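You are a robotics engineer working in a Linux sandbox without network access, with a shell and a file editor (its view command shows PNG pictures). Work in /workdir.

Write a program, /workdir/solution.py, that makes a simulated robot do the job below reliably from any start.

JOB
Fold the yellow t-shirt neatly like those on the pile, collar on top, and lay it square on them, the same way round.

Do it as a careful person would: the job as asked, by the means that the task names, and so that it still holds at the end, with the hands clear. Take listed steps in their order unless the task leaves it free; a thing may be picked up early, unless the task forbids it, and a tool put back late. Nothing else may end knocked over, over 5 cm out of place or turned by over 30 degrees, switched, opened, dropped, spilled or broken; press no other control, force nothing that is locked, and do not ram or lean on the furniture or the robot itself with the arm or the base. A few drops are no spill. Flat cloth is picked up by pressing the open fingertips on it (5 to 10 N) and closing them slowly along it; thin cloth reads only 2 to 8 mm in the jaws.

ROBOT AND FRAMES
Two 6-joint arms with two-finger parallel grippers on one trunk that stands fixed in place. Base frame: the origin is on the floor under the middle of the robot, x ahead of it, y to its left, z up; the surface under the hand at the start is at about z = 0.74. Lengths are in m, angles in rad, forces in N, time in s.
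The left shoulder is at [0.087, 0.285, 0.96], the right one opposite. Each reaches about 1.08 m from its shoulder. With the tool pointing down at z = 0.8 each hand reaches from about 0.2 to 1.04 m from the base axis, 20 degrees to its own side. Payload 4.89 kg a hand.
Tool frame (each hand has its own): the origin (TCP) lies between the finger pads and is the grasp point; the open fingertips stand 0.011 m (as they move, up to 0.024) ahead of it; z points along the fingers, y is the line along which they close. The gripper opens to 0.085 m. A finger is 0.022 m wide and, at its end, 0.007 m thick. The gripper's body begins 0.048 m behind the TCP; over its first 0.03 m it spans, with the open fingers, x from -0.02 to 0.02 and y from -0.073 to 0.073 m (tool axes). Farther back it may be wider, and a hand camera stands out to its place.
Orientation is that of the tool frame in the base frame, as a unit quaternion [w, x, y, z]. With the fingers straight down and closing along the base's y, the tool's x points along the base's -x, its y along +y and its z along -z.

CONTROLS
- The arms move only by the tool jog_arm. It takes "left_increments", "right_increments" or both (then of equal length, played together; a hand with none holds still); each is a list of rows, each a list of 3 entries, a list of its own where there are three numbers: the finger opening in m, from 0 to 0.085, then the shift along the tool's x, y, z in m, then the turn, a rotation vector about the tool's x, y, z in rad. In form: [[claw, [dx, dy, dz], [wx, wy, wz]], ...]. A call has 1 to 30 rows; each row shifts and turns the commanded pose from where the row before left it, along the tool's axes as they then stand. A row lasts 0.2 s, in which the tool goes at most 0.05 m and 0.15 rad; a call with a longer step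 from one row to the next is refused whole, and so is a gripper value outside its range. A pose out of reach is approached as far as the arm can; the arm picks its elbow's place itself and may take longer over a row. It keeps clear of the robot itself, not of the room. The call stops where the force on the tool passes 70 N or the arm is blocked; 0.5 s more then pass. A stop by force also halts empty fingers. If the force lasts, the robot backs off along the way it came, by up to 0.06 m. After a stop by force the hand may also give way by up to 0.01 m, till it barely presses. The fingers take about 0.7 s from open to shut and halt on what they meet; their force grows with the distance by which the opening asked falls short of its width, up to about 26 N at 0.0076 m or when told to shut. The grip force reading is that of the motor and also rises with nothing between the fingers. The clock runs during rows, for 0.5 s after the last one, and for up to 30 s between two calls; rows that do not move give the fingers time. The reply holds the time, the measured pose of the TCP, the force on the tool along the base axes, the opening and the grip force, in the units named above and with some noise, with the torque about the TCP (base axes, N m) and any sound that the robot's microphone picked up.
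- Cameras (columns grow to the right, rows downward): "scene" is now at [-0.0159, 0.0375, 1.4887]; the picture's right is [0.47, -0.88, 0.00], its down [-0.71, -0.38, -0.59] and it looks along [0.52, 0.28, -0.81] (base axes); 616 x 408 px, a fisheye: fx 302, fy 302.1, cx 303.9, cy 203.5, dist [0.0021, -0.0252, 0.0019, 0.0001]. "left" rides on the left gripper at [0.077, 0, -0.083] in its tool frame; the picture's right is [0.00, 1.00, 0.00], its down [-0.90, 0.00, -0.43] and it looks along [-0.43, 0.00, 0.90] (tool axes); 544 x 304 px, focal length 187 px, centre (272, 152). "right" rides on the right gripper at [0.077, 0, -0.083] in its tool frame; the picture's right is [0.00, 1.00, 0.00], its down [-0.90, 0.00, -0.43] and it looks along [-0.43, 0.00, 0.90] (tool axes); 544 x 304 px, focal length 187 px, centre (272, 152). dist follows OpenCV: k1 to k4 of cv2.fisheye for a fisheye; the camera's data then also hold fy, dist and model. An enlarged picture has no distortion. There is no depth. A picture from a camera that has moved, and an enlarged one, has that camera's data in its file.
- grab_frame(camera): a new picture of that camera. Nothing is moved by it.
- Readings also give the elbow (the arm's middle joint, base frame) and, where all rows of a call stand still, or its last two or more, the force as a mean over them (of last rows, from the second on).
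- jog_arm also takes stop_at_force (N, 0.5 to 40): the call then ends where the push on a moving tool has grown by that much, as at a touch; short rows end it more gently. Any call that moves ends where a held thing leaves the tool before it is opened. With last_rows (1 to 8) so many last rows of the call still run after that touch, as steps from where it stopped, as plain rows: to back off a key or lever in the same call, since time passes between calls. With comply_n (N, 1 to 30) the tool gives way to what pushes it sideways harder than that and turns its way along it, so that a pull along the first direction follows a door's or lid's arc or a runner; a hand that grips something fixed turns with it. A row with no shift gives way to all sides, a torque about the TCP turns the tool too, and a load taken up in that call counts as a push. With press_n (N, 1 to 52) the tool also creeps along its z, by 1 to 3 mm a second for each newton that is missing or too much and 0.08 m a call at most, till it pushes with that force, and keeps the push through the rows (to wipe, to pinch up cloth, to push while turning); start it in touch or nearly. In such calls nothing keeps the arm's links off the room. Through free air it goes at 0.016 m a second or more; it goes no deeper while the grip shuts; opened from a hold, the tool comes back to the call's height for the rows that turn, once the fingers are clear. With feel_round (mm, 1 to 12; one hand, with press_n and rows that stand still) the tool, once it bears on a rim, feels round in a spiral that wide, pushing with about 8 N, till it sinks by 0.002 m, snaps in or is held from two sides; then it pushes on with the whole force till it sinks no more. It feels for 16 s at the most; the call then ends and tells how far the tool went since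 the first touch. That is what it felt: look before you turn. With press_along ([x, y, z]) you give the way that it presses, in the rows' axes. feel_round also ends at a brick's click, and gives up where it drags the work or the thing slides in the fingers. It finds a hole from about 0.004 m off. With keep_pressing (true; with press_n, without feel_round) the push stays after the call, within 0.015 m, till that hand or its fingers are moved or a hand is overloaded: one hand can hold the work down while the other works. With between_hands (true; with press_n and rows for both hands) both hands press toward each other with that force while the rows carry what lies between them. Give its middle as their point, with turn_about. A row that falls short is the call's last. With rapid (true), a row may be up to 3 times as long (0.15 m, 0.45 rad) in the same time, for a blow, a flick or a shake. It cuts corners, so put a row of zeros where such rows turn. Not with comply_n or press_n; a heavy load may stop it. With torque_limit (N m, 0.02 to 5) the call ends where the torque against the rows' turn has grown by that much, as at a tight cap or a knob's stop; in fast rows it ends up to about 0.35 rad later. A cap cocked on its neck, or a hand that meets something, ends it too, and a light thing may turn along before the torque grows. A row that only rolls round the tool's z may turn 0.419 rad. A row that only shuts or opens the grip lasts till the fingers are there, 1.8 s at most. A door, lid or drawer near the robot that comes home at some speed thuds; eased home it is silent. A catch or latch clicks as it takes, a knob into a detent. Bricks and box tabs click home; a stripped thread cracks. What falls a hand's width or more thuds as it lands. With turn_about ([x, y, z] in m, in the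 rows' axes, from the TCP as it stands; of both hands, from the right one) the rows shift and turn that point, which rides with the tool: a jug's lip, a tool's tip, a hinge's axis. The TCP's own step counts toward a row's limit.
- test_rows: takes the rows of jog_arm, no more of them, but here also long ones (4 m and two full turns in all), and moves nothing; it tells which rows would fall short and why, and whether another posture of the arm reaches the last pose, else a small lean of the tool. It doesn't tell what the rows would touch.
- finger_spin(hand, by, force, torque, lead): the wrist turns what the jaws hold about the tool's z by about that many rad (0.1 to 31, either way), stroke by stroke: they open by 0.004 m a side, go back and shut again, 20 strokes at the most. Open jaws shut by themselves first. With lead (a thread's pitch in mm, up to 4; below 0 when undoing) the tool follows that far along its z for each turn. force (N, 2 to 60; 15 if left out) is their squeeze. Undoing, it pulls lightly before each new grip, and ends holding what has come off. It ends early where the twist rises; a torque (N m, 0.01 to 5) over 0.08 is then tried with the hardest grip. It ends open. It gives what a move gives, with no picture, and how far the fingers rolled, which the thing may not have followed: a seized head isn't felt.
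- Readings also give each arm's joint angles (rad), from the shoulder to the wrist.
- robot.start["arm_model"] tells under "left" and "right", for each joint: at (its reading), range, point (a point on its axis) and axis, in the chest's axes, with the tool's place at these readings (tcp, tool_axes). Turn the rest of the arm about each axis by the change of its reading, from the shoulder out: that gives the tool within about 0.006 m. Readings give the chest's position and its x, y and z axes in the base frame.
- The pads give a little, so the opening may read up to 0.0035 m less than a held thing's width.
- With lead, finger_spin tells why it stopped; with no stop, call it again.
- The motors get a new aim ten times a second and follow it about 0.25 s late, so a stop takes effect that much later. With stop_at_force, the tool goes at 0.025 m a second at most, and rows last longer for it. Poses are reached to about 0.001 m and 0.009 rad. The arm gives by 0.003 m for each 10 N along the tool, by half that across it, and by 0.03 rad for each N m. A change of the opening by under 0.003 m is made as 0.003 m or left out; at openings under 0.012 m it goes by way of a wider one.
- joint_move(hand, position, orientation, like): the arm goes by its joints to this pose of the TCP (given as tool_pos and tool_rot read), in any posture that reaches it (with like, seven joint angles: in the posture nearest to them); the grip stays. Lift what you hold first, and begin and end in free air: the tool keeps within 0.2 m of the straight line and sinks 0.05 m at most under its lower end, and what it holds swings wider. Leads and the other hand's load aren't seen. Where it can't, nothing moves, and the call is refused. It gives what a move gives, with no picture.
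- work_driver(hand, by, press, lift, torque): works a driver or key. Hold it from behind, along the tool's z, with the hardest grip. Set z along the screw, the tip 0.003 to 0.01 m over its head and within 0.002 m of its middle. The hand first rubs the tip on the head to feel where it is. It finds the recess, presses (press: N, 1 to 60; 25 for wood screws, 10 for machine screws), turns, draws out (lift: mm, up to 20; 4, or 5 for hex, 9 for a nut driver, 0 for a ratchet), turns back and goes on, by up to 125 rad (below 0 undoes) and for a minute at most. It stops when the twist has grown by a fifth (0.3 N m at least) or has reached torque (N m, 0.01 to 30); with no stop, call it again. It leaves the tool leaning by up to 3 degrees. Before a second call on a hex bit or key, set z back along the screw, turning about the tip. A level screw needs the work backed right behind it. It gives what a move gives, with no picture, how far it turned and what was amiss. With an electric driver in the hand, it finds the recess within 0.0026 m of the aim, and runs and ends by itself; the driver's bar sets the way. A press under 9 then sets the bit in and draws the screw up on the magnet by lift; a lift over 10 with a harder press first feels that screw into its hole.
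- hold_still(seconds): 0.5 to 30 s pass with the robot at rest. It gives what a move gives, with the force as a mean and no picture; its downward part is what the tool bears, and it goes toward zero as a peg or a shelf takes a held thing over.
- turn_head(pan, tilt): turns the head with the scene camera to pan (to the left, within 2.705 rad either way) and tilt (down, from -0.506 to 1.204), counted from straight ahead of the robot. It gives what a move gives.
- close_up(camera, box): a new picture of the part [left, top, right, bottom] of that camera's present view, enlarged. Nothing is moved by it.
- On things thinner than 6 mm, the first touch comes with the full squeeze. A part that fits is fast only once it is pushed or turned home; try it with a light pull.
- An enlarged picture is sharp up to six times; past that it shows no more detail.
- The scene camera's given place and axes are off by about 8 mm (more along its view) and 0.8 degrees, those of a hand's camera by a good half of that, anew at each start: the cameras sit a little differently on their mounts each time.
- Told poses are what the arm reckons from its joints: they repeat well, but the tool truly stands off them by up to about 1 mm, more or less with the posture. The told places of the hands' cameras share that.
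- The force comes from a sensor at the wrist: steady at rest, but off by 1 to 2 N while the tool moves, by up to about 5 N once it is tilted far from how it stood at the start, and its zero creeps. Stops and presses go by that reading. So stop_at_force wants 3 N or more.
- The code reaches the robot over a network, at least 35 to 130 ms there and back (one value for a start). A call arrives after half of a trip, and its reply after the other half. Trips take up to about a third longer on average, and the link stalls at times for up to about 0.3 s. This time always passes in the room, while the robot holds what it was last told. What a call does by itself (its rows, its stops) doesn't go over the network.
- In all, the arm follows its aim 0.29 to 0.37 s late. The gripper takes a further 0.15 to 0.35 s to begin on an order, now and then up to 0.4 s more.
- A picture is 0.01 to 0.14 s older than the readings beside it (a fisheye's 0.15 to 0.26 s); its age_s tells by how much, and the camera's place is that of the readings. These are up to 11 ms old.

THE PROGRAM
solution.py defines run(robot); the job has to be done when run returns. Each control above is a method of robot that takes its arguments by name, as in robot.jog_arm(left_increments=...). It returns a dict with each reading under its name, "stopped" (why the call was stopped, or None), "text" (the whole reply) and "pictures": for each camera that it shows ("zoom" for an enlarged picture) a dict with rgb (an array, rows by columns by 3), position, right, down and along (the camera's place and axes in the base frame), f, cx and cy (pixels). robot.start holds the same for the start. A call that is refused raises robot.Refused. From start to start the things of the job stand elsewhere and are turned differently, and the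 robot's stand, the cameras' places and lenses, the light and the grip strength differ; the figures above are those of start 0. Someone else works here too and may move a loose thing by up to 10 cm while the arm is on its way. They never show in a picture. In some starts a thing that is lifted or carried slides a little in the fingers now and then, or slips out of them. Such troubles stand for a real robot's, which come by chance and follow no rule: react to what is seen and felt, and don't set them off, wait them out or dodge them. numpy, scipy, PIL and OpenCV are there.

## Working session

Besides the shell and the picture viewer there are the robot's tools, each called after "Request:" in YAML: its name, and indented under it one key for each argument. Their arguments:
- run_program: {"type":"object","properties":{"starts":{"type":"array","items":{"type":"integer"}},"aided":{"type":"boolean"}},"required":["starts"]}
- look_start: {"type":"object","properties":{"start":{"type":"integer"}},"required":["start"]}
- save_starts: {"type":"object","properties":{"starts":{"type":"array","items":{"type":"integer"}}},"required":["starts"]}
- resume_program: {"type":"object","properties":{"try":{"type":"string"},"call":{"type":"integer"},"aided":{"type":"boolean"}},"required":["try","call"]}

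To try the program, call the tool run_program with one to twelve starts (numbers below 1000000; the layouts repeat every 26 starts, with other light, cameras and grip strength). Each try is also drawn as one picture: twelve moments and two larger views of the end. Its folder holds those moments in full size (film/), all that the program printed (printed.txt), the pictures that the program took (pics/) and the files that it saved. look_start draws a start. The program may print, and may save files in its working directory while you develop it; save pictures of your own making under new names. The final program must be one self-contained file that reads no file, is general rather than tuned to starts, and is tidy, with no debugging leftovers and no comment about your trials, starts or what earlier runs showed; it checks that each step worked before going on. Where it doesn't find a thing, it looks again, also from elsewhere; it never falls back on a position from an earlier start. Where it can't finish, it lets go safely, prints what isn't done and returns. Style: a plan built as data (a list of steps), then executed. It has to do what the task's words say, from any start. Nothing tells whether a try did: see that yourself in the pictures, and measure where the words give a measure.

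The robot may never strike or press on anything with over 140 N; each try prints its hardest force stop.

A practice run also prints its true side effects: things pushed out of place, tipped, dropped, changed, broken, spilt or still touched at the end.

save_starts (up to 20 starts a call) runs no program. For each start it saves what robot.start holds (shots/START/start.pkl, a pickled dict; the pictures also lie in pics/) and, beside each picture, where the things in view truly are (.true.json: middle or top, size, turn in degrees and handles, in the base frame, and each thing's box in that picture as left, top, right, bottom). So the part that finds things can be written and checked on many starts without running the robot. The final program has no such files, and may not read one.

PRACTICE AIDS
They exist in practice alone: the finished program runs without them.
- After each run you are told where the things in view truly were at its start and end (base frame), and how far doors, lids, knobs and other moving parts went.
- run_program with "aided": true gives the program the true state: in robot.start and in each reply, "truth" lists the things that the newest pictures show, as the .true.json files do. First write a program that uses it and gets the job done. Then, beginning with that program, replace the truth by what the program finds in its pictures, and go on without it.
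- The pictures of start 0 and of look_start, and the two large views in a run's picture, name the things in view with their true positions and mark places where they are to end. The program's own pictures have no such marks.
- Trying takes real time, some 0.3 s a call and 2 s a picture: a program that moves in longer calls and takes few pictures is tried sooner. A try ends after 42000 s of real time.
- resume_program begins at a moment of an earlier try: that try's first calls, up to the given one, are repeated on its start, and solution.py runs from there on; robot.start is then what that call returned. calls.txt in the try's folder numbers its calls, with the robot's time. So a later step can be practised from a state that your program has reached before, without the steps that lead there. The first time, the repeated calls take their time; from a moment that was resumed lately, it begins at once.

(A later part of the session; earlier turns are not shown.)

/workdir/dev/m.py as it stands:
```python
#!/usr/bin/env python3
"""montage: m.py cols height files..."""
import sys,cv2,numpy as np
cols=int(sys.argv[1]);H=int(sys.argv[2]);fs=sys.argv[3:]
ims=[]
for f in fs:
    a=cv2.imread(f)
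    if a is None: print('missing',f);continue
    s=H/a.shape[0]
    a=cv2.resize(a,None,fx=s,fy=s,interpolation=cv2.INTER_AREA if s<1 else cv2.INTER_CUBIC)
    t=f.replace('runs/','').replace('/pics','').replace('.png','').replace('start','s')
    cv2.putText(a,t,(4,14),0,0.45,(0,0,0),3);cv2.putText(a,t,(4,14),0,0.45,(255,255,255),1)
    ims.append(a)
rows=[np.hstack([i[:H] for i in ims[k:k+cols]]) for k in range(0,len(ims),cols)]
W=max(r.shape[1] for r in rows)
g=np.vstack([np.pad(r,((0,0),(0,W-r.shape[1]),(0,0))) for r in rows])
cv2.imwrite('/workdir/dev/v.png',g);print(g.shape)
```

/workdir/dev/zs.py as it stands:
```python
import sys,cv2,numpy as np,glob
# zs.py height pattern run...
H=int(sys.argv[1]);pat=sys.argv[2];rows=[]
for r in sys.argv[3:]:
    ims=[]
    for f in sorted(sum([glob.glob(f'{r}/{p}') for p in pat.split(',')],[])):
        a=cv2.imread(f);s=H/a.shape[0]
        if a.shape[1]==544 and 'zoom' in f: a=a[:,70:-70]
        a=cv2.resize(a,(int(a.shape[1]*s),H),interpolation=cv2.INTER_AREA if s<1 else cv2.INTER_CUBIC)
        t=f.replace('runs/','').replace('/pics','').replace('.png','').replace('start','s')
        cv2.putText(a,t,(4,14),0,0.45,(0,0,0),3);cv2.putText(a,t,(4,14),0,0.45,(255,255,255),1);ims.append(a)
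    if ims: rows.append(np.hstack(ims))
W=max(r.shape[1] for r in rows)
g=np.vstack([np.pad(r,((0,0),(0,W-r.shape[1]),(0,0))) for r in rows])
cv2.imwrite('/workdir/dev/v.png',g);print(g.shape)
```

```bash
cd /workdir; python3 dev/zs.py 200 'pics/*zoom.png' runs/008_start{3,29,55,81,107,133,159,185,211,237}; grep -H "stopped" runs/008*/log.txt | cut -c10-300
```

```text
(2000, 2590, 3)
start107/log.txt:[ 1202] t=67.5 above l:[ 0.653 -0.032  0.861] F[0.5, -0.6, -1.1] w0.0305 r:[0.47  0.023 0.812] F[-0.4, -0.8, -0.1] w0.0307 stops so far: 1 stopped in row 1 (left hand): the arm was blocked (arm near the other arm); the commanded pose is now the measured one
start107/log.txt:[ 1228] t=69.1 side l:[ 0.635 -0.04   0.855] F[0.4, -0.2, -1.5] w0.0144 r:[0.491 0.003 0.806] F[-0.7, -0.4, -0.2] w0.0077 stops so far: 2 stopped in row 1 (left hand): the arm was blocked (arm near the other arm); the commanded pose is now the measured one
start133/log.txt:[ 1267] t=69.8 above l:[ 0.623 -0.055  0.881] F[0.0, -0.3, -0.1] w0.0304 r:[ 0.432 -0.002  0.881] F[-0.3, 0.2, 0.6] w0.03 stops so far: 1 stopped in row 1 (left hand): the arm was blocked (arm near the other arm); the commanded pose is now the measured one
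start133/log.txt:[ 1269] t=70.5 close l:[ 0.623 -0.055  0.881] F[-0.4, -0.6, 0.0] w0.0304 r:[ 0.432 -0.002  0.881] F[0.1, 0.8, 0.0] w0.03 stops so far: 2 stopped in row 1 (left hand): the arm was blocked (arm near the other arm); the commanded pose is now the measured one
start133/log.txt:[ 1270] t=71.2 side l:[ 0.623 -0.055  0.881] F[-0.3, -0.4, -0.3] w0.0084 r:[ 0.432 -0.002  0.881] F[0.2, 0.1, 0.0] w0.0008 stops so far: 3 stopped in row 1 (left hand): the arm was blocked (arm near the other arm); the commanded pose is now the measured one
start159/log.txt:[ 1245] t=71.7 close l:[ 0.603 -0.158  0.883] F[-0.3, -0.1, -0.6] w0.0405 r:[ 0.451 -0.028  0.884] F[-0.6, 0.9, 0.7] w0.04 stops so far: 1 stopped in row 1 (left hand): the arm was blocked (arm near the other arm); the commanded pose is now the measured one
start159/log.txt:[ 1247] t=72.4 side l:[ 0.603 -0.158  0.883] F[-0.5, -0.4, -0.3] w0.0152 r:[ 0.451 -0.028  0.884] F[-0.6, 0.8, 0.5] w0.0187 stops so far: 2 stopped in row 1 (left hand): the arm was blocked (arm near the other arm); the commanded pose is now the measured one
start159/log.txt:[ 1249] t=73.1 view l:[ 0.603 -0.158  0.883] F[-0.5, -0.1, -0.4] w0.0267 r:[ 0.451 -0.028  0.884] F[-0.6, 1.0, 0.8] w0.0127 stops so far: 3 stopped in row 1 (left hand): the arm was blocked (arm near the other arm); the commanded pose is now the measured one
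start159/log.txt:[ 1252] t=74.0 above l:[ 0.603 -0.158  0.883] F[-0.3, -0.2, -0.3] w0.0785 r:[ 0.451 -0.028  0.884] F[-0.8, 0.7, 0.9] w0.0367 stops so far: 4 stopped in row 1 (left hand): the arm was blocked (arm near the other arm); the commanded pose is now the measured one
start159/log.txt:[ 1253] t=74.7 close l:[ 0.603 -0.158  0.883] F[-0.3, -0.1, -0.5] w0.0452 r:[ 0.451 -0.028  0.884] F[-0.7, 1.0, 0.7] w0.0452 stops so far: 5 stopped in row 1 (left hand): the arm was blocked (arm near the other arm); the commanded pose is now the measured one
start159/log.txt:[ 1255] t=75.4 half l:[ 0.603 -0.158  0.883] F[-0.3, -0.3, -0.4] w0.024 r:[ 0.451 -0.028  0.884] F[-0.6, 0.9, 0.8] w0.0253 stops so far: 6 stopped in row 1 (left hand): the arm was blocked (arm near the other arm); the commanded pose is now the measured one
start185/log.txt:[ 1079] t=68.2 above l:[ 0.713 -0.092  0.882] F[0.1, -0.1, 0.5] w0.0252 r:[ 0.438 -0.045  0.881] F[0.6, -0.7, 0.6] w0.0252 stops so far: 1 stopped in row 2 (left hand): the arm was blocked (arm near the other arm); the commanded pose is now the measured one
start185/log.txt:[ 1083] t=70.0 side l:[ 0.66  -0.106  0.861] F[0.6, 0.3, -0.1] w0.0068 r:[ 0.481 -0.075  0.858] F[0.4, -0.3, -0.1] w0.0 stops so far: 2 stopped in row 1 (left hand): the arm was blocked (arm near the other arm); the commanded pose is now the measured one
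start211/log.txt:[ 1123] t=68.9 side l:[ 0.64  -0.07   0.875] F[0.1, 0.8, 0.7] w0.0 r:[ 0.542 -0.124  0.86 ] F[1.0, -0.5, 0.3] w0.002 stops so far: 1, the hardest at 131 N stopped in row 2 (right hand): the force on the tool passed its limit at 131 N (the readings are from after the stop); 
start237/log.txt:[ 1127] t=67.4 above l:[ 0.661 -0.082  0.882] F[0.2, -0.1, -0.1] w0.0304 r:[ 0.429 -0.03   0.88 ] F[0.0, -0.1, -0.1] w0.0301 stops so far: 1 stopped in row 2 (left hand): the arm was blocked (arm near the other arm); the commanded pose is now the measured one
start237/log.txt:[ 1129] t=68.4 close l:[ 0.659 -0.082  0.881] F[-0.1, -0.4, -0.6] w0.0304 r:[ 0.431 -0.032  0.879] F[0.1, -0.7, 0.5] w0.0301 stops so far: 2 stopped in row 2 (left hand): the arm was blocked (arm near the other arm); the commanded pose is now the measured one
start29/log.txt:[  961] t=62.0 close l:[ 0.66  -0.068  0.884] F[0.8, 0.3, 0.5] w0.0304 r:[ 0.499 -0.069  0.885] F[0.0, 0.4, -0.6] w0.0304 stops so far: 1 stopped in row 1 (left hand): the arm was blocked (arm near the other arm); the commanded pose is now the measured one
start29/log.txt:[  962] t=62.6 side l:[ 0.66  -0.068  0.884] F[0.3, 0.4, 0.4] w0.0272 r:[ 0.499 -0.069  0.885] F[0.0, 0.5, -0.5] w0.018 stops so far: 2 stopped in row 1 (left hand): the arm was blocked (arm near the other arm); the commanded pose is now the measured one
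start3/log.txt:[ 1226] t=75.6 close l:[ 0.633 -0.098  0.881] F[0.5, 0.0, 0.4] w0.0296 r:[ 0.454 -0.009  0.882] F[-0.7, -0.1, 0.6] w0.0296 stops so far: 1 stopped in row 1 (left hand): the arm was blocked (arm near the other arm); the commanded pose is now the measured one
start3/log.txt:[ 1228] t=76.3 side l:[ 0.633 -0.098  0.881] F[0.5, 0.4, 0.1] w0.0188 r:[ 0.454 -0.009  0.882] F[-0.7, -0.1, 0.6] w0.026 stops so far: 2 stopped in row 1 (left hand): the arm was blocked (arm near the other arm); the commanded pose is now the measured one
start3/log.txt:[ 1234] t=78.9 above l:[ 0.633 -0.092  0.904] F[0.1, 0.4, -0.2] w0.0476 r:[ 0.454 -0.014  0.884] F[-0.4, 0.5, 0.4] w0.034 stops so far: 3 stopped in row 1 (left hand): the arm was blocked (arm near the other arm); the commanded pose is now the measured one
start3/log.txt:[ 1236] t=79.6 close l:[ 0.633 -0.092  0.905] F[0.3, 0.4, 0.0] w0.0356 r:[ 0.454 -0.014  0.884] F[-0.3, 0.4, 0.1] w0.0348 stops so far: 4 stopped in row 1 (left hand): the arm was blocked (arm near the other arm); the commanded pose is now the measured one
start3/log.txt:[ 1238] t=80.3 half l:[ 0.633 -0.092  0.905] F[-0.2, 0.3, 0.2] w0.0336 r:[ 0.454 -0.014  0.884] F[-0.2, 0.5, 0.3] w0.0128 stops so far: 5 stopped in row 1 (left hand): the arm was blocked (arm near the other arm); the commanded pose is now the measured one
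start81/log.txt:[ 1173] t=62.9 side l:[0.69  0.074 0.769] F[-1.1, 1.3, 9.0] w0.0043 r:[0.413 0.066 0.769] F[-0.1, -0.4, 0.4] w0.0064 stops so far: 1, the hardest at 90 N stopped in row 4 (left hand): the force on the tool passed its limit at 90 N (the readings are from after the stop); the 
start81/log.txt:[ 1234] t=65.5 close l:[0.65  0.03  0.788] F[0.5, 0.2, 0.4] w0.0403 r:[0.46  0.042 0.795] F[-0.2, 0.3, 0.0] w0.0403 stops so far: 2, the hardest at 90 N stopped in row 1 (left hand): the arm was blocked (arm near the other arm); the commanded pose is now the measured one
start81/log.txt:[ 1246] t=66.1 side l:[0.65  0.03  0.788] F[0.5, 0.1, 0.3] w0.0304 r:[0.46  0.042 0.795] F[-0.3, 0.7, 0.2] w0.0304 stops so far: 3, the hardest at 90 N stopped in row 1 (left hand): the arm was blocked (arm near the other arm); the commanded pose is now the measured one
```

View /workdir/dev/v.png

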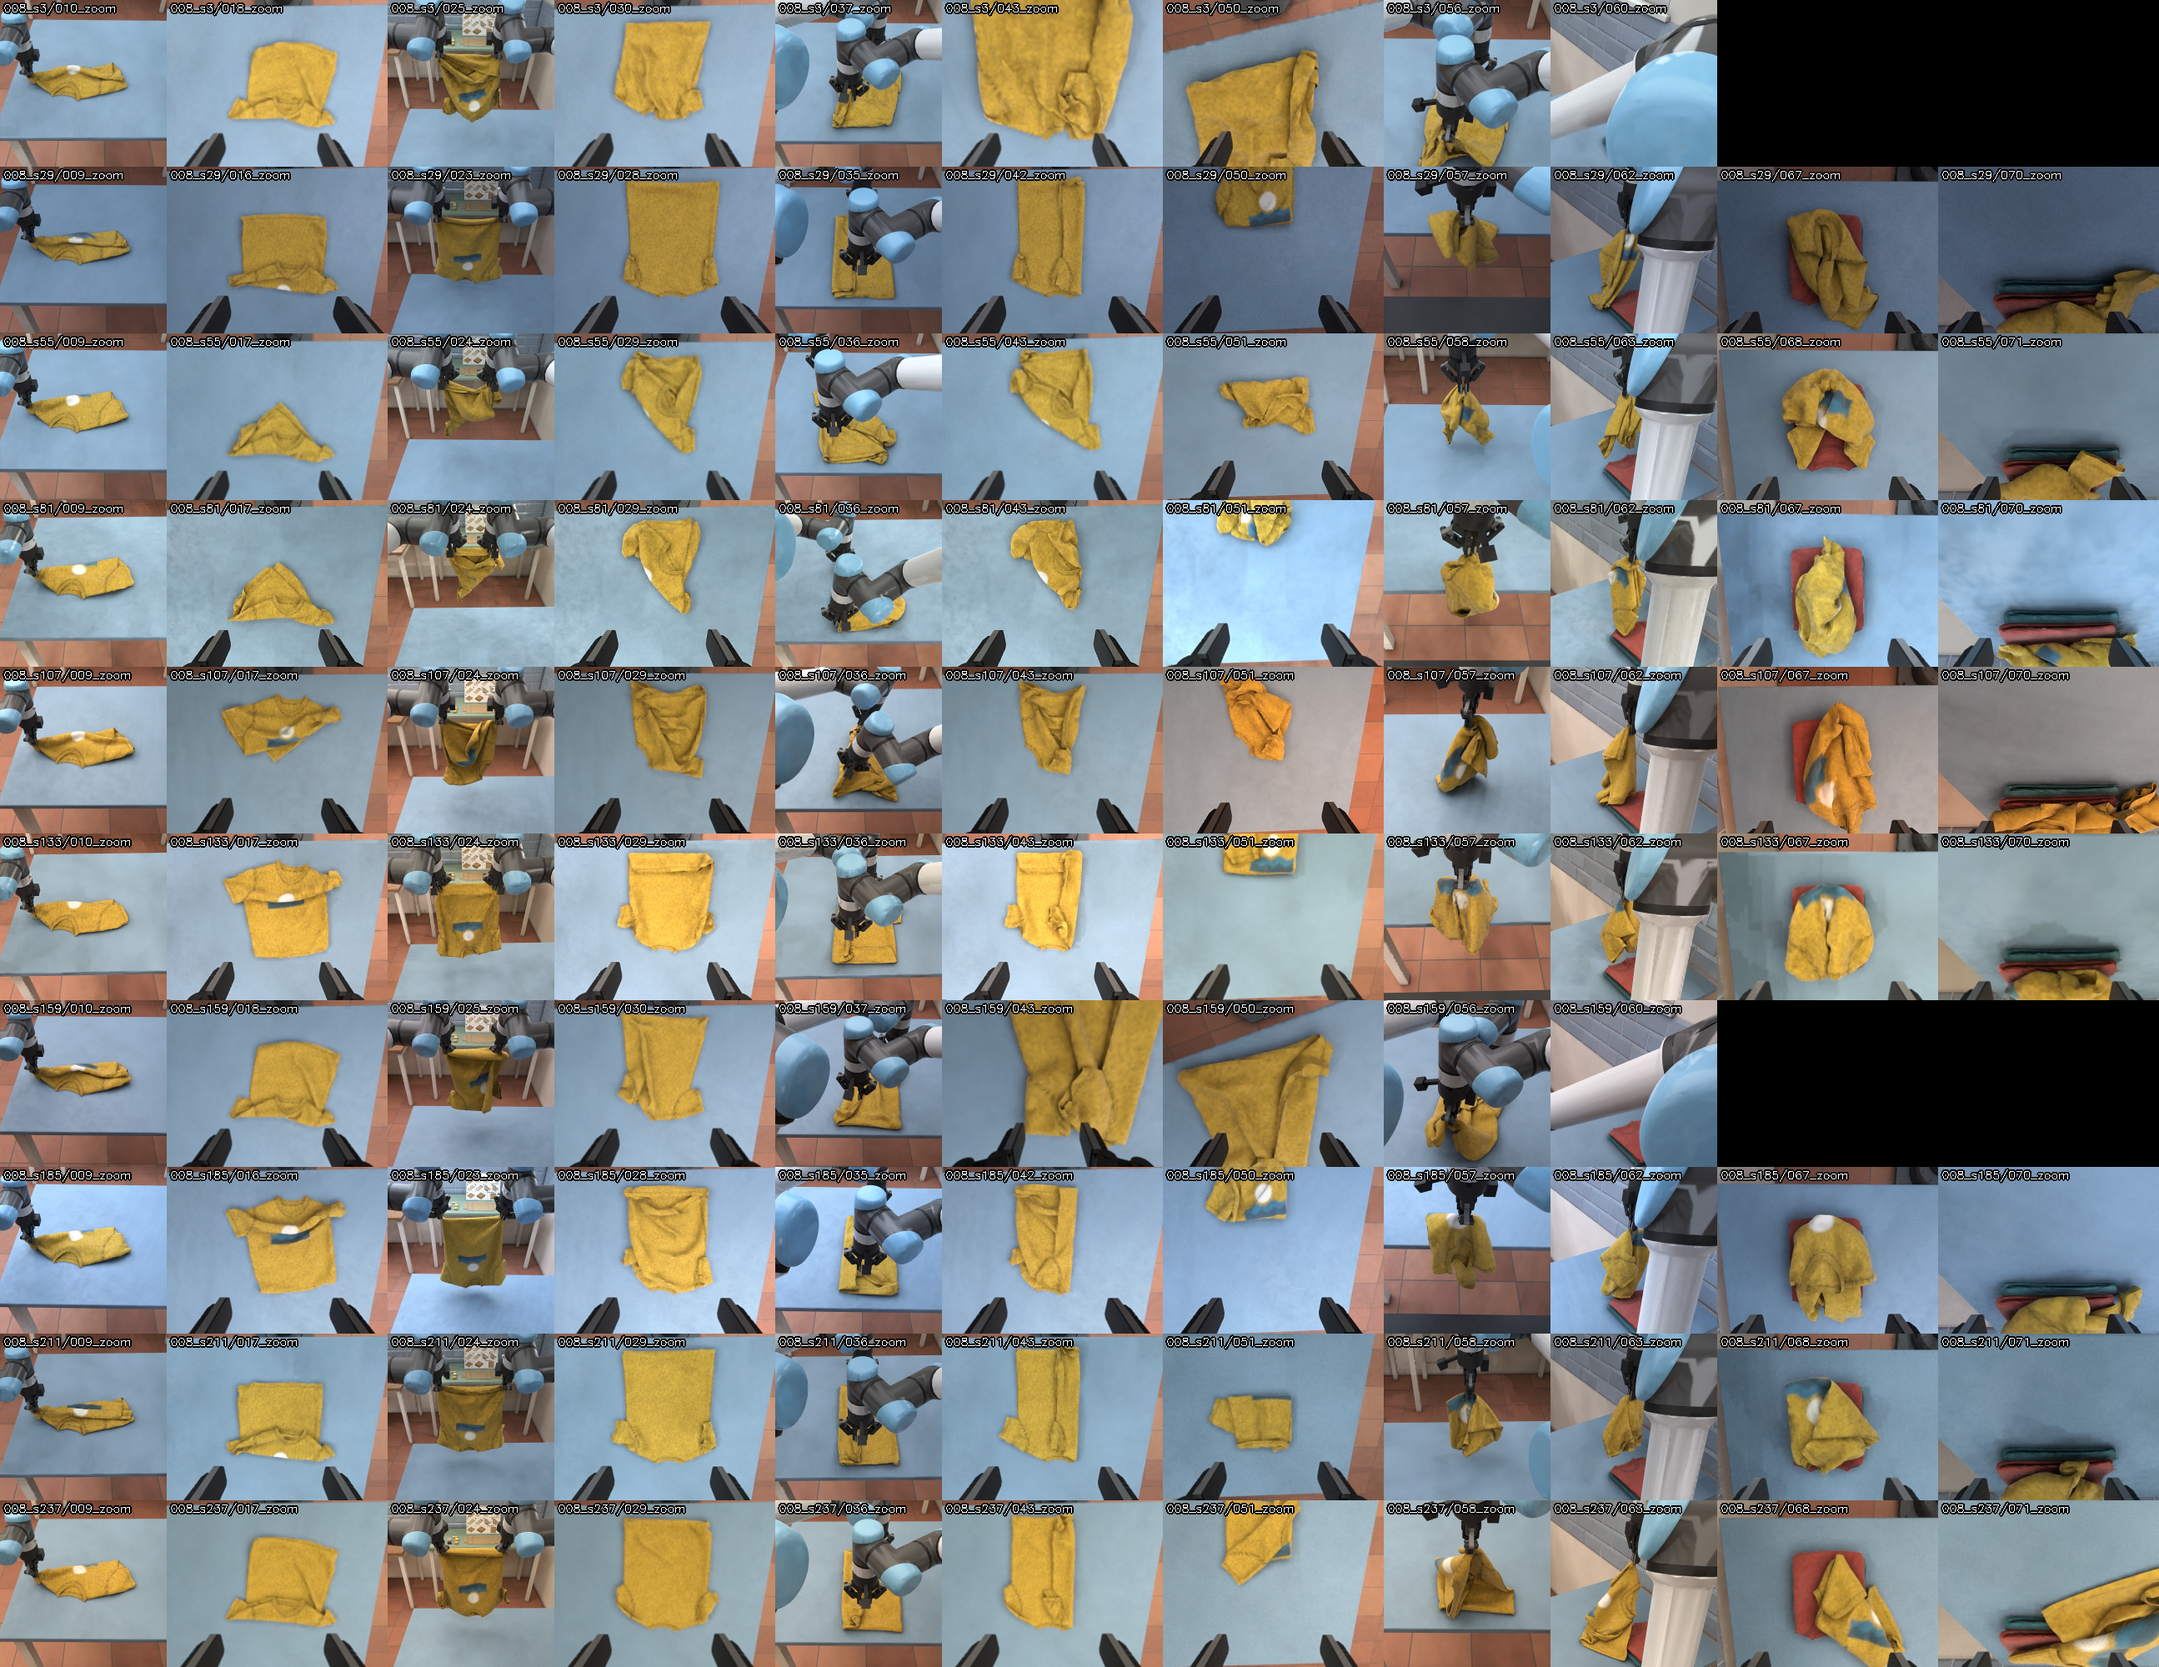

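```bash
cd /workdir; python3 dev/m.py 3 400 runs/008_start29/pics/{016,028,042}_zoom.png runs/008_start211/pics/{029,043,051}_zoom.png runs/008_start{29/pics/050,185/pics/057,185/pics/067}_zoom.png; cut -c1-200 runs/008_start29/log.txt | head -34
```

```text
(1200, 2148, 3)
[    6] t=4.3  l:[0.549 0.153 0.9  ] F[0.1, 1.0, 0.4] w0.04 r:[ 0.55 -0.35  0.95] F[1.2, -0.2, -0.5] w0.04
[   14] t=5.8 above l:[0.548 0.154 0.784] F[0.0, 0.5, 0.4] w0.04 r:[ 0.55  -0.35   0.951] F[1.0, -0.7, 0.0] w0.04
[   67] t=8.2 close l:[0.549 0.154 0.769] F[-0.5, 0.5, 5.9] w0.0072 r:[ 0.55  -0.35   0.951] F[1.0, -0.2, 0.1] w0.04
[  247] t=14.7 drag l:[0.6   0.271 0.799] F[-0.2, -0.5, 0.0] w0.0068 r:[ 0.55 -0.35  0.95] F[0.3, -0.3, 0.0] w0.04
[  251] pic scene {'top_z': 0.802, 'own_corners': [[0.6, -0.078, 0.742], [0.62, 0.059, 0.742], [0.599, 0.281, 0.774], [0.564, -0.135, 0.753]], 'neck': [0.528, 0.117, 0.742], 'lies_open': 0.33}
[  321] t=17.3 above l:[0.599 0.271 0.8  ] F[0.6, -0.2, 0.3] w0.0068 r:[ 0.565 -0.123  0.783] F[-0.1, -0.1, -0.1] w0.0348
[  388] t=19.6 close l:[0.599 0.271 0.799] F[0.7, 0.1, 0.4] w0.0068 r:[ 0.565 -0.124  0.768] F[1.0, 0.3, 3.5] w0.0032
[  537] t=25.9 sleeves l:[0.761 0.193 0.923] F[0.5, 0.2, 0.1] w0.04 r:[ 0.76  -0.233  0.923] F[0.3, 0.4, -1.1] w0.0404
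[  543] t=29.1 view l:[ 0.638 -0.02   1.16 ] F[-0.5, 0.3, 0.5] w0.0852 r:[ 0.421 -0.5    1.051] F[0.5, -0.3, -0.6] w0.0404
[  544] pic left {'top_z': 0.778, 'own_corners': [[0.506, -0.167, 0.752], [0.509, 0.124, 0.744], [0.759, 0.186, 0.748], [0.759, -0.225, 0.754]], 'neck': [0.676, 0.02, 0.746], 'lies_open': 0.64}
[  557] t=32.9 above l:[0.519 0.109 0.784] F[-0.4, 0.7, 0.1] w0.03 r:[ 0.517 -0.153  0.784] F[0.9, 0.1, -0.7] w0.0304
[  628] t=36.1 close l:[0.521 0.11  0.767] F[0.6, 1.0, 5.7] w0.004 r:[ 0.519 -0.153  0.766] F[-0.2, -0.7, 5.0] w0.004
[  697] t=39.6 hemlift l:[0.846 0.113 1.196] F[1.2, 0.8, -0.4] w0.0036 r:[ 0.845 -0.154  1.197] F[-1.9, 0.6, 0.9] w0.004
[  700] pic scene {'top_z': 1.192, 'own_corners': [[0.855, -0.17, 1.184], [0.86, 0.127, 1.174], [0.956, 0.164, 0.865], [0.928, -0.21, 0.87]], 'neck': [0.93, -0.009, 0.788], 'lies_open': 0.2}
[  816] t=46.3 hemlay l:[0.37  0.134 0.902] F[0.0, 0.3, 0.0] w0.0248 r:[ 0.37  -0.174  0.903] F[0.3, 0.4, -0.5] w0.0248
[  822] t=49.4 view l:[ 0.64  -0.019  1.161] F[-0.5, -0.2, 0.8] w0.0852 r:[ 0.419 -0.499  1.05 ] F[0.4, 0.0, -0.4] w0.0248
[  823] pic left {'top_z': 0.771, 'own_corners': [[0.389, -0.171, 0.744], [0.399, 0.133, 0.742], [0.743, 0.123, 0.756], [0.729, -0.162, 0.765]], 'neck': [0.807, -0.009, 0.742], 'lies_open': 0.89}
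[  823] length 0.4294479814455001 width -0.19536888875989353 0.19261424818538997
[  823] side 1 {'right': (0.035, np.float64(0.16046519006397708)), 'left': (np.float64(0.3437616773535373), np.float64(0.17885689400517063))}
[  835] t=53.8 above l:[0.726 0.169 0.782] F[-0.3, 0.2, 0.5] w0.03 r:[0.42  0.141 0.782] F[0.5, 0.0, -0.8] w0.03
[  883] t=56.1 close l:[0.728 0.168 0.768] F[-0.9, -0.1, 5.9] w0.0024 r:[0.42  0.142 0.767] F[1.7, -0.4, 4.4] w0.0024
[  953] t=59.5 side l:[ 0.732 -0.039  0.88 ] F[-0.1, 0.5, -0.6] w0.0204 r:[ 0.423 -0.028  0.882] F[0.3, 0.3, -0.7] w0.0204
[  956] pic scene {'top_z': 0.772, 'own_corners': [[0.385, -0.156, 0.744], [0.403, 0.003, 0.768], [0.747, -0.022, 0.745], [0.722, -0.157, 0.765]], 'neck': [0.804, -0.006, 0.742], 'lies_open': 0.69}
[  957] side -1 {'left': (0.035, np.float64(0.13987558309848716)), 'right': (np.float64(0.3343697569413458), np.float64(0.18112741497079834))}
[  960] t=61.4 above l:[ 0.66  -0.068  0.884] F[0.6, 0.1, 0.5] w0.0304 r:[ 0.499 -0.069  0.885] F[-0.2, 0.4, -0.5] w0.0304
[  961] t=62.0 close l:[ 0.66  -0.068  0.884] F[0.8, 0.3, 0.5] w0.0304 r:[ 0.499 -0.069  0.885] F[0.0, 0.4, -0.6] w0.0304 stops so far: 1 stopped in row 1 (left hand): the arm was blocked (arm near th
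[  962] t=62.6 side l:[ 0.66  -0.068  0.884] F[0.3, 0.4, 0.4] w0.0272 r:[ 0.499 -0.069  0.885] F[0.0, 0.5, -0.5] w0.018 stops so far: 2 stopped in row 1 (left hand): the arm was blocked (arm near the 
[  968] t=65.5 view l:[ 0.639 -0.02   1.161] F[-0.1, 0.2, 0.6] w0.0852 r:[ 0.419 -0.5    1.05 ] F[0.1, 0.5, -0.2] w0.0204 stops so far: 2
[  969] pic left {'top_z': 0.772, 'own_corners': [[0.385, -0.156, 0.744], [0.403, 0.003, 0.768], [0.747, -0.022, 0.745], [0.722, -0.157, 0.765]], 'neck': [0.804, -0.006, 0.742], 'lies_open': 0.69}
[  982] t=69.5 above l:[0.798 0.057 0.784] F[0.1, 0.2, 1.0] w0.0348 r:[ 0.786 -0.076  0.781] F[-0.2, 0.2, -0.3] w0.0356 stops so far: 2
[ 1127] t=75.9 close l:[0.796 0.057 0.768] F[-0.8, 0.3, 5.6] w0.0028 r:[ 0.786 -0.076  0.767] F[-0.2, -0.4, 1.6] w0.0028 stops so far: 2
[ 1239] t=81.8 half l:[0.355 0.077 0.904] F[0.0, 0.5, -0.3] w0.0252 r:[ 0.373 -0.116  0.904] F[-0.2, 0.3, -0.3] w0.0256 stops so far: 2
[ 1246] t=84.9 view l:[0.418 0.499 1.052] F[-0.3, 0.3, 0.4] w0.0252 r:[ 0.681 -0.021  1.16 ] F[1.1, 0.0, -0.4] w0.0852 stops so far: 2
[ 1247] pic right {'top_z': 0.78, 'own_corners': [[0.394, -0.154, 0.744], [0.408, 0.003, 0.76], [0.502, 0.023, 0.749], [0.536, -0.151, 0.75]], 'neck': [0.378, -0.016, 0.753], 'lies_open': 0.35}
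```

View /workdir/dev/v.png

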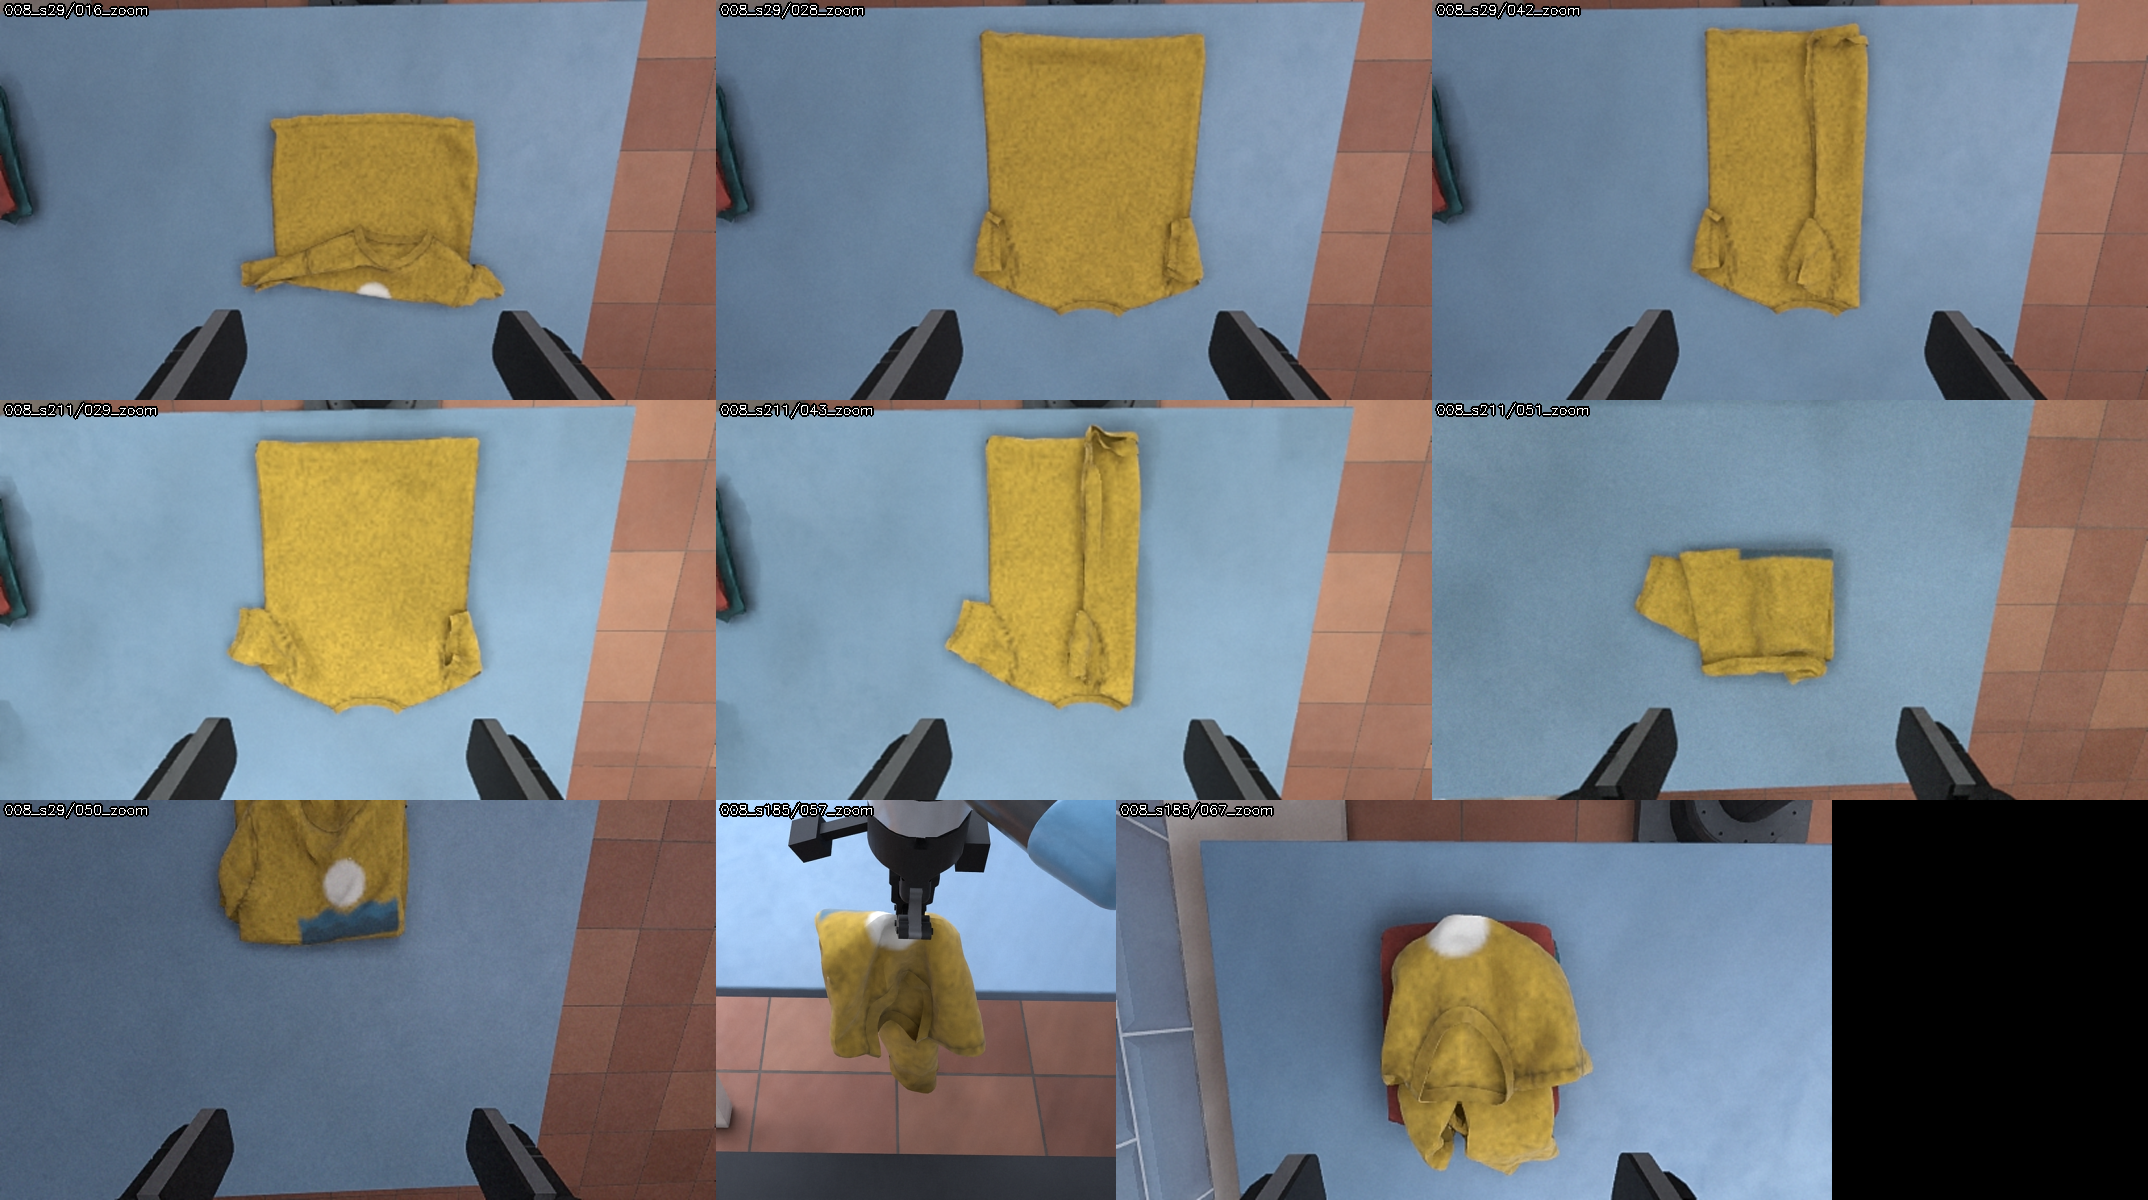

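```bash
cd /workdir; ls; ls runs | head -100; cat dev/base.py
```

```text
dev
pics
runs
shots
solution.py
start0
002_start1
004_start3
005_start13
005_start3
005_start6
006_start107
006_start133
006_start29
006_start3
006_start55
006_start81
007_start107
007_start133
007_start29
007_start3
007_start55
007_start81
008_start107
008_start133
008_start159
008_start185
008_start211
008_start237
008_start29
008_start3
008_start55
008_start81
import time, os, json, re, pickle
import numpy as np, cv2
from scipy.spatial.transform import Rotation as Rot
from geo import *
np.set_printoptions(precision=3, suppress=True, linewidth=160)
T0=time.time()
def log(*a):
    with open('log.txt','a') as f: print(f'[{time.time()-T0:5.0f}]',*a,file=f)
def START(): return int(re.search(r'start(\d+)',os.getcwd()).group(1))
def quat_R(q): return Rot.from_quat([q[1],q[2],q[3],q[0]]).as_matrix()
def Rz(a): return Rot.from_rotvec([0,0,a]).as_matrix()
DOWN=np.diag([-1.,1,-1]); TZ=0.74
def down(yaw=0,tilt=0): return Rz(yaw)@Rot.from_rotvec([0,-tilt,0]).as_matrix()@DOWN
at=lambda p,z:np.array([p[0],p[1],z])
unit=lambda v:np.asarray(v,float)/np.linalg.norm(v)
ang=lambda v:np.arctan2(v[1],v[0])
def ext(w): return np.interp(w,[0,.02,.04,.06,.085],[.024,.0242,.0225,.019,.011])
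SIDE={'left':1,'right':-1}
def base(h): return np.array([0.06,0.42*SIDE[h],0.96])
def kin(h,p,R):
    z=R[:,2]; d=p-0.242*z-base(h); r=np.hypot(*d[:2]); rho=np.sqrt(max(r*r-0.134**2,1e-6))
    phi=ang(d)+SIDE[h]*np.arctan2(0.134,rho)
    e=np.array([np.cos(phi),np.sin(phi),0]); n=np.array([-e[1],e[0],0])
    j=unit(np.cross(z,n))
    dist=np.hypot(rho-0.1*j@e,d[2]-0.1*j[2])
    q6=np.arctan2(np.cross(j,-R[:,0])@z,j@-R[:,0])
    return dist,q6,phi
def lean(h,p,R,limit=0.80):
    """least outward lean that brings the pose within reach"""
    d=unit(at(p-base(h),0)); ax=np.array([d[1],-d[0],0])
    for a in np.arange(0,1.3,0.05):
        Q=Rot.from_rotvec(ax*a).as_matrix()@R
        if kin(h,p,Q)[0]<limit: return Q
    log('OUT OF REACH',h,p); return Q
def jaw(h,p,closing):
    """tool down, closing along the given direction, wrist nearest its middle"""
    y=ang(closing)-np.pi/2; phi=kin(h,at(p,0.8),DOWN)[2]
    y=phi+(y-phi+np.pi/2)%np.pi-np.pi/2
    return y
def tee(rep):
    for t in rep.get('truth') or []:
        if 'yellow' in t['name']: return t
class Bot:
    def __init__(s,robot):
        s.r=robot; s.last=robot.start
        s.pose={h:(np.array(s.last[h+'_tool_pos']),quat_R(s.last[h+'_tool_rot'])) for h in SIDE}
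        s.grip={h:(0.0 if s.last[h+'_grip_width']<0.02 else min(0.085,s.last[h+'_grip_width'])) for h in SIDE}
    def note(s,rep,tag=''):
        s.last=rep
        for h in SIDE:
            if h+'_tool_pos' in rep: s.pose[h]=(np.array(rep[h+'_tool_pos']),quat_R(rep[h+'_tool_rot']))
        extra=[l for l in rep['text'].split('\n') if not re.match(r'(left|right)[_ ]|chest|head|time_s',l)]
        log(f"t={rep.get('time_s')} {tag}",*[f"{h[0]}:{np.array(rep.get(h+'_tool_pos'))} F{rep.get(h+'_wrist_force')} w{rep.get(h+'_grip_width')}" for h in SIDE],*[e[:200] for e in extra])
        return rep
    def rows(s,h,way):
        p,R=s.pose[h]; out=[]
        for (q,Q,g) in way:
            out.append([float(g),(R.T@(q-p)).tolist(),Rot.from_matrix(R.T@Q).as_rotvec().tolist()]); p,R=q,Q
        return out
    def path(s,ways,tag='',**kw):
        n=len(next(iter(ways.values())))
        for i in range(0,n,30):
            rep=s.r.jog_arm(**{h+'_increments':s.rows(h,ways[h][i:i+30]) for h in ways},**kw)
            s.note(rep,tag)
            if rep['stopped']: break
        for h,w in ways.items(): s.grip[h]=w[-1][2]
        return rep
    def go(s,step=0.045,turn=0.135,tag='',kw={},**targets):
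        targets={h:(t if isinstance(t,list) else [t]) for h,t in targets.items()}
        cur={h:(*s.pose[h],s.grip[h]) for h in targets}
        ways={h:[] for h in targets}
        for k in range(len(next(iter(targets.values())))):
            nxt={}; n=1
            for h in targets:
                t=tuple(targets[h][k])+(None,)*3
                p=cur[h][0] if t[0] is None else np.array(t[0],float)
                R=cur[h][1] if t[1] is None else t[1]
                if t[0] is not None: R=lean(h,p,R)
                g=cur[h][2] if t[2] is None else t[2]
                nxt[h]=(p,R,g)
                n=max(n,int(np.ceil(np.linalg.norm(p-cur[h][0])/step)),int(np.ceil(Rot.from_matrix(cur[h][1].T@R).magnitude()/turn)))
            for h in targets:
                rv=Rot.from_matrix(cur[h][1].T@nxt[h][1]).as_rotvec()
                for i in range(1,n+1):
                    f=i/n
                    ways[h].append((cur[h][0]+f*(nxt[h][0]-cur[h][0]),cur[h][1]@Rot.from_rotvec(f*rv).as_matrix(),nxt[h][2]))
            cur=nxt
        return s.path(ways,tag,**kw)
    def pic(s,cam):
        rep=s.r.grab_frame(camera=cam); s.seen=rep; t=tee(rep)
        if t: s.tee=t; log('pic',cam,{k:t[k] for k in('top_z','own_corners','neck','lies_open')})
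        return rep['pictures'][cam]
    def zoom(s,cam,box): return s.r.close_up(camera=cam,box=[int(b) for b in box])['pictures']['zoom']
    def zoom_at(s,cam,P,half):
        p=s.pic(cam); u=project(p,P); H,W=p['rgb'].shape[:2]
        return s.zoom(cam,[max(0,u[0]-half),max(0,u[1]-half),min(W,u[0]+half),min(H,u[1]+half)])
    def corners(s): return np.array(s.tee['own_corners'])
def pinch(b,grasps,opening=0.04,dz=0.0,above=0.83):
    b.go(**{h:[(at(p,above),down(y),opening),(at(p,TZ+0.04),)] for h,(p,y) in grasps.items()},tag='above')
    b.go(**{h:[(at(p,TZ+0.030+dz),),(at(p,TZ+0.025+dz),),(None,None,0)] for h,(p,y) in grasps.items()},tag='close')
def overview(b,c,h='left'):
    o='right' if h=='left' else 'left'
    b.go(**{h:([c[0]+0.0,c[1],1.13],down(0,-0.33),0.085),o:([0.42,0.5*SIDE[o],1.05],down(0))},tag='view')
    b.pic(h); b.zoom(h,[272-160,0,272+160,240])
ex=np.array([1.,0,0]); ey=np.array([0,1.,0]); ez=np.array([0,0,1.])
def tip(R,toward,a):
    """fingers swung by a toward the horizontal direction"""
    d=unit(at(toward,0)); return Rot.from_rotvec(np.array([d[1],-d[0],0])*a).as_matrix()@R
class Top:
    def __init__(s,cam,c,half=0.33,res=0.002,z=0.746):
        s.x1,s.y1,s.res=c[0]+half,c[1]+half,res
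        s.rgb=ortho(cam,c[0]-half,c[0]+half,c[1]-half,c[1]+half,res,z)
        f=cv2.GaussianBlur(s.rgb.astype(np.float32),(0,0),1); r,g,bl=f[...,0],f[...,1],f[...,2]
        m=((g-bl)>0.28*g)&(g>0.62*r)&(g>40)
        m=cv2.morphologyEx(m.astype(np.uint8),cv2.MORPH_OPEN,np.ones((3,3)))
        cs,_=cv2.findContours(m,cv2.RETR_EXTERNAL,cv2.CHAIN_APPROX_NONE)
        k=max(cs,key=cv2.contourArea)[:,0]
        s.outline=np.stack([s.x1-k[:,1]*res,s.y1-k[:,0]*res,0*k[:,0]],1)
def top(b,c,h='left',z=1.16,zz=0.746):
    o='right' if h=='left' else 'left'
    t={h:([c[0]+0.02,c[1],z],down(0,-0.25),0.085)}
    if np.linalg.norm(b.pose[o][0][:2]-c[:2])<0.4: t[o]=([0.42,0.5*SIDE[o],1.05],)
    b.go(**t,tag='view')
    b.pic(h); return Top(b.zoom(h,[272-160,0,272+160,240]),c,z=zz)
def grab(b,g,opening,dz=0.0,z0=TZ):
    """g: hand->(xy,R) with the fingertips at xy"""
    P=lambda p,R,z:at(p,z0+z)-R[:,2]*0.024+ez*abs(R[2,1])*(opening/2+0.007)*0
    b.go(**{h:[(P(p,R,0.13),R,opening),(P(p,R,0.02),)] for h,(p,R) in g.items()},tag='above')
    b.go(**{h:[(P(p,R,0.006+dz),),(P(p,R,0.001+dz),),(None,None,0)] for h,(p,R) in g.items()},tag='close')
def T(p,R,g=None): return (np.array(p)-R[:,2]*0.024,R,g)
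```

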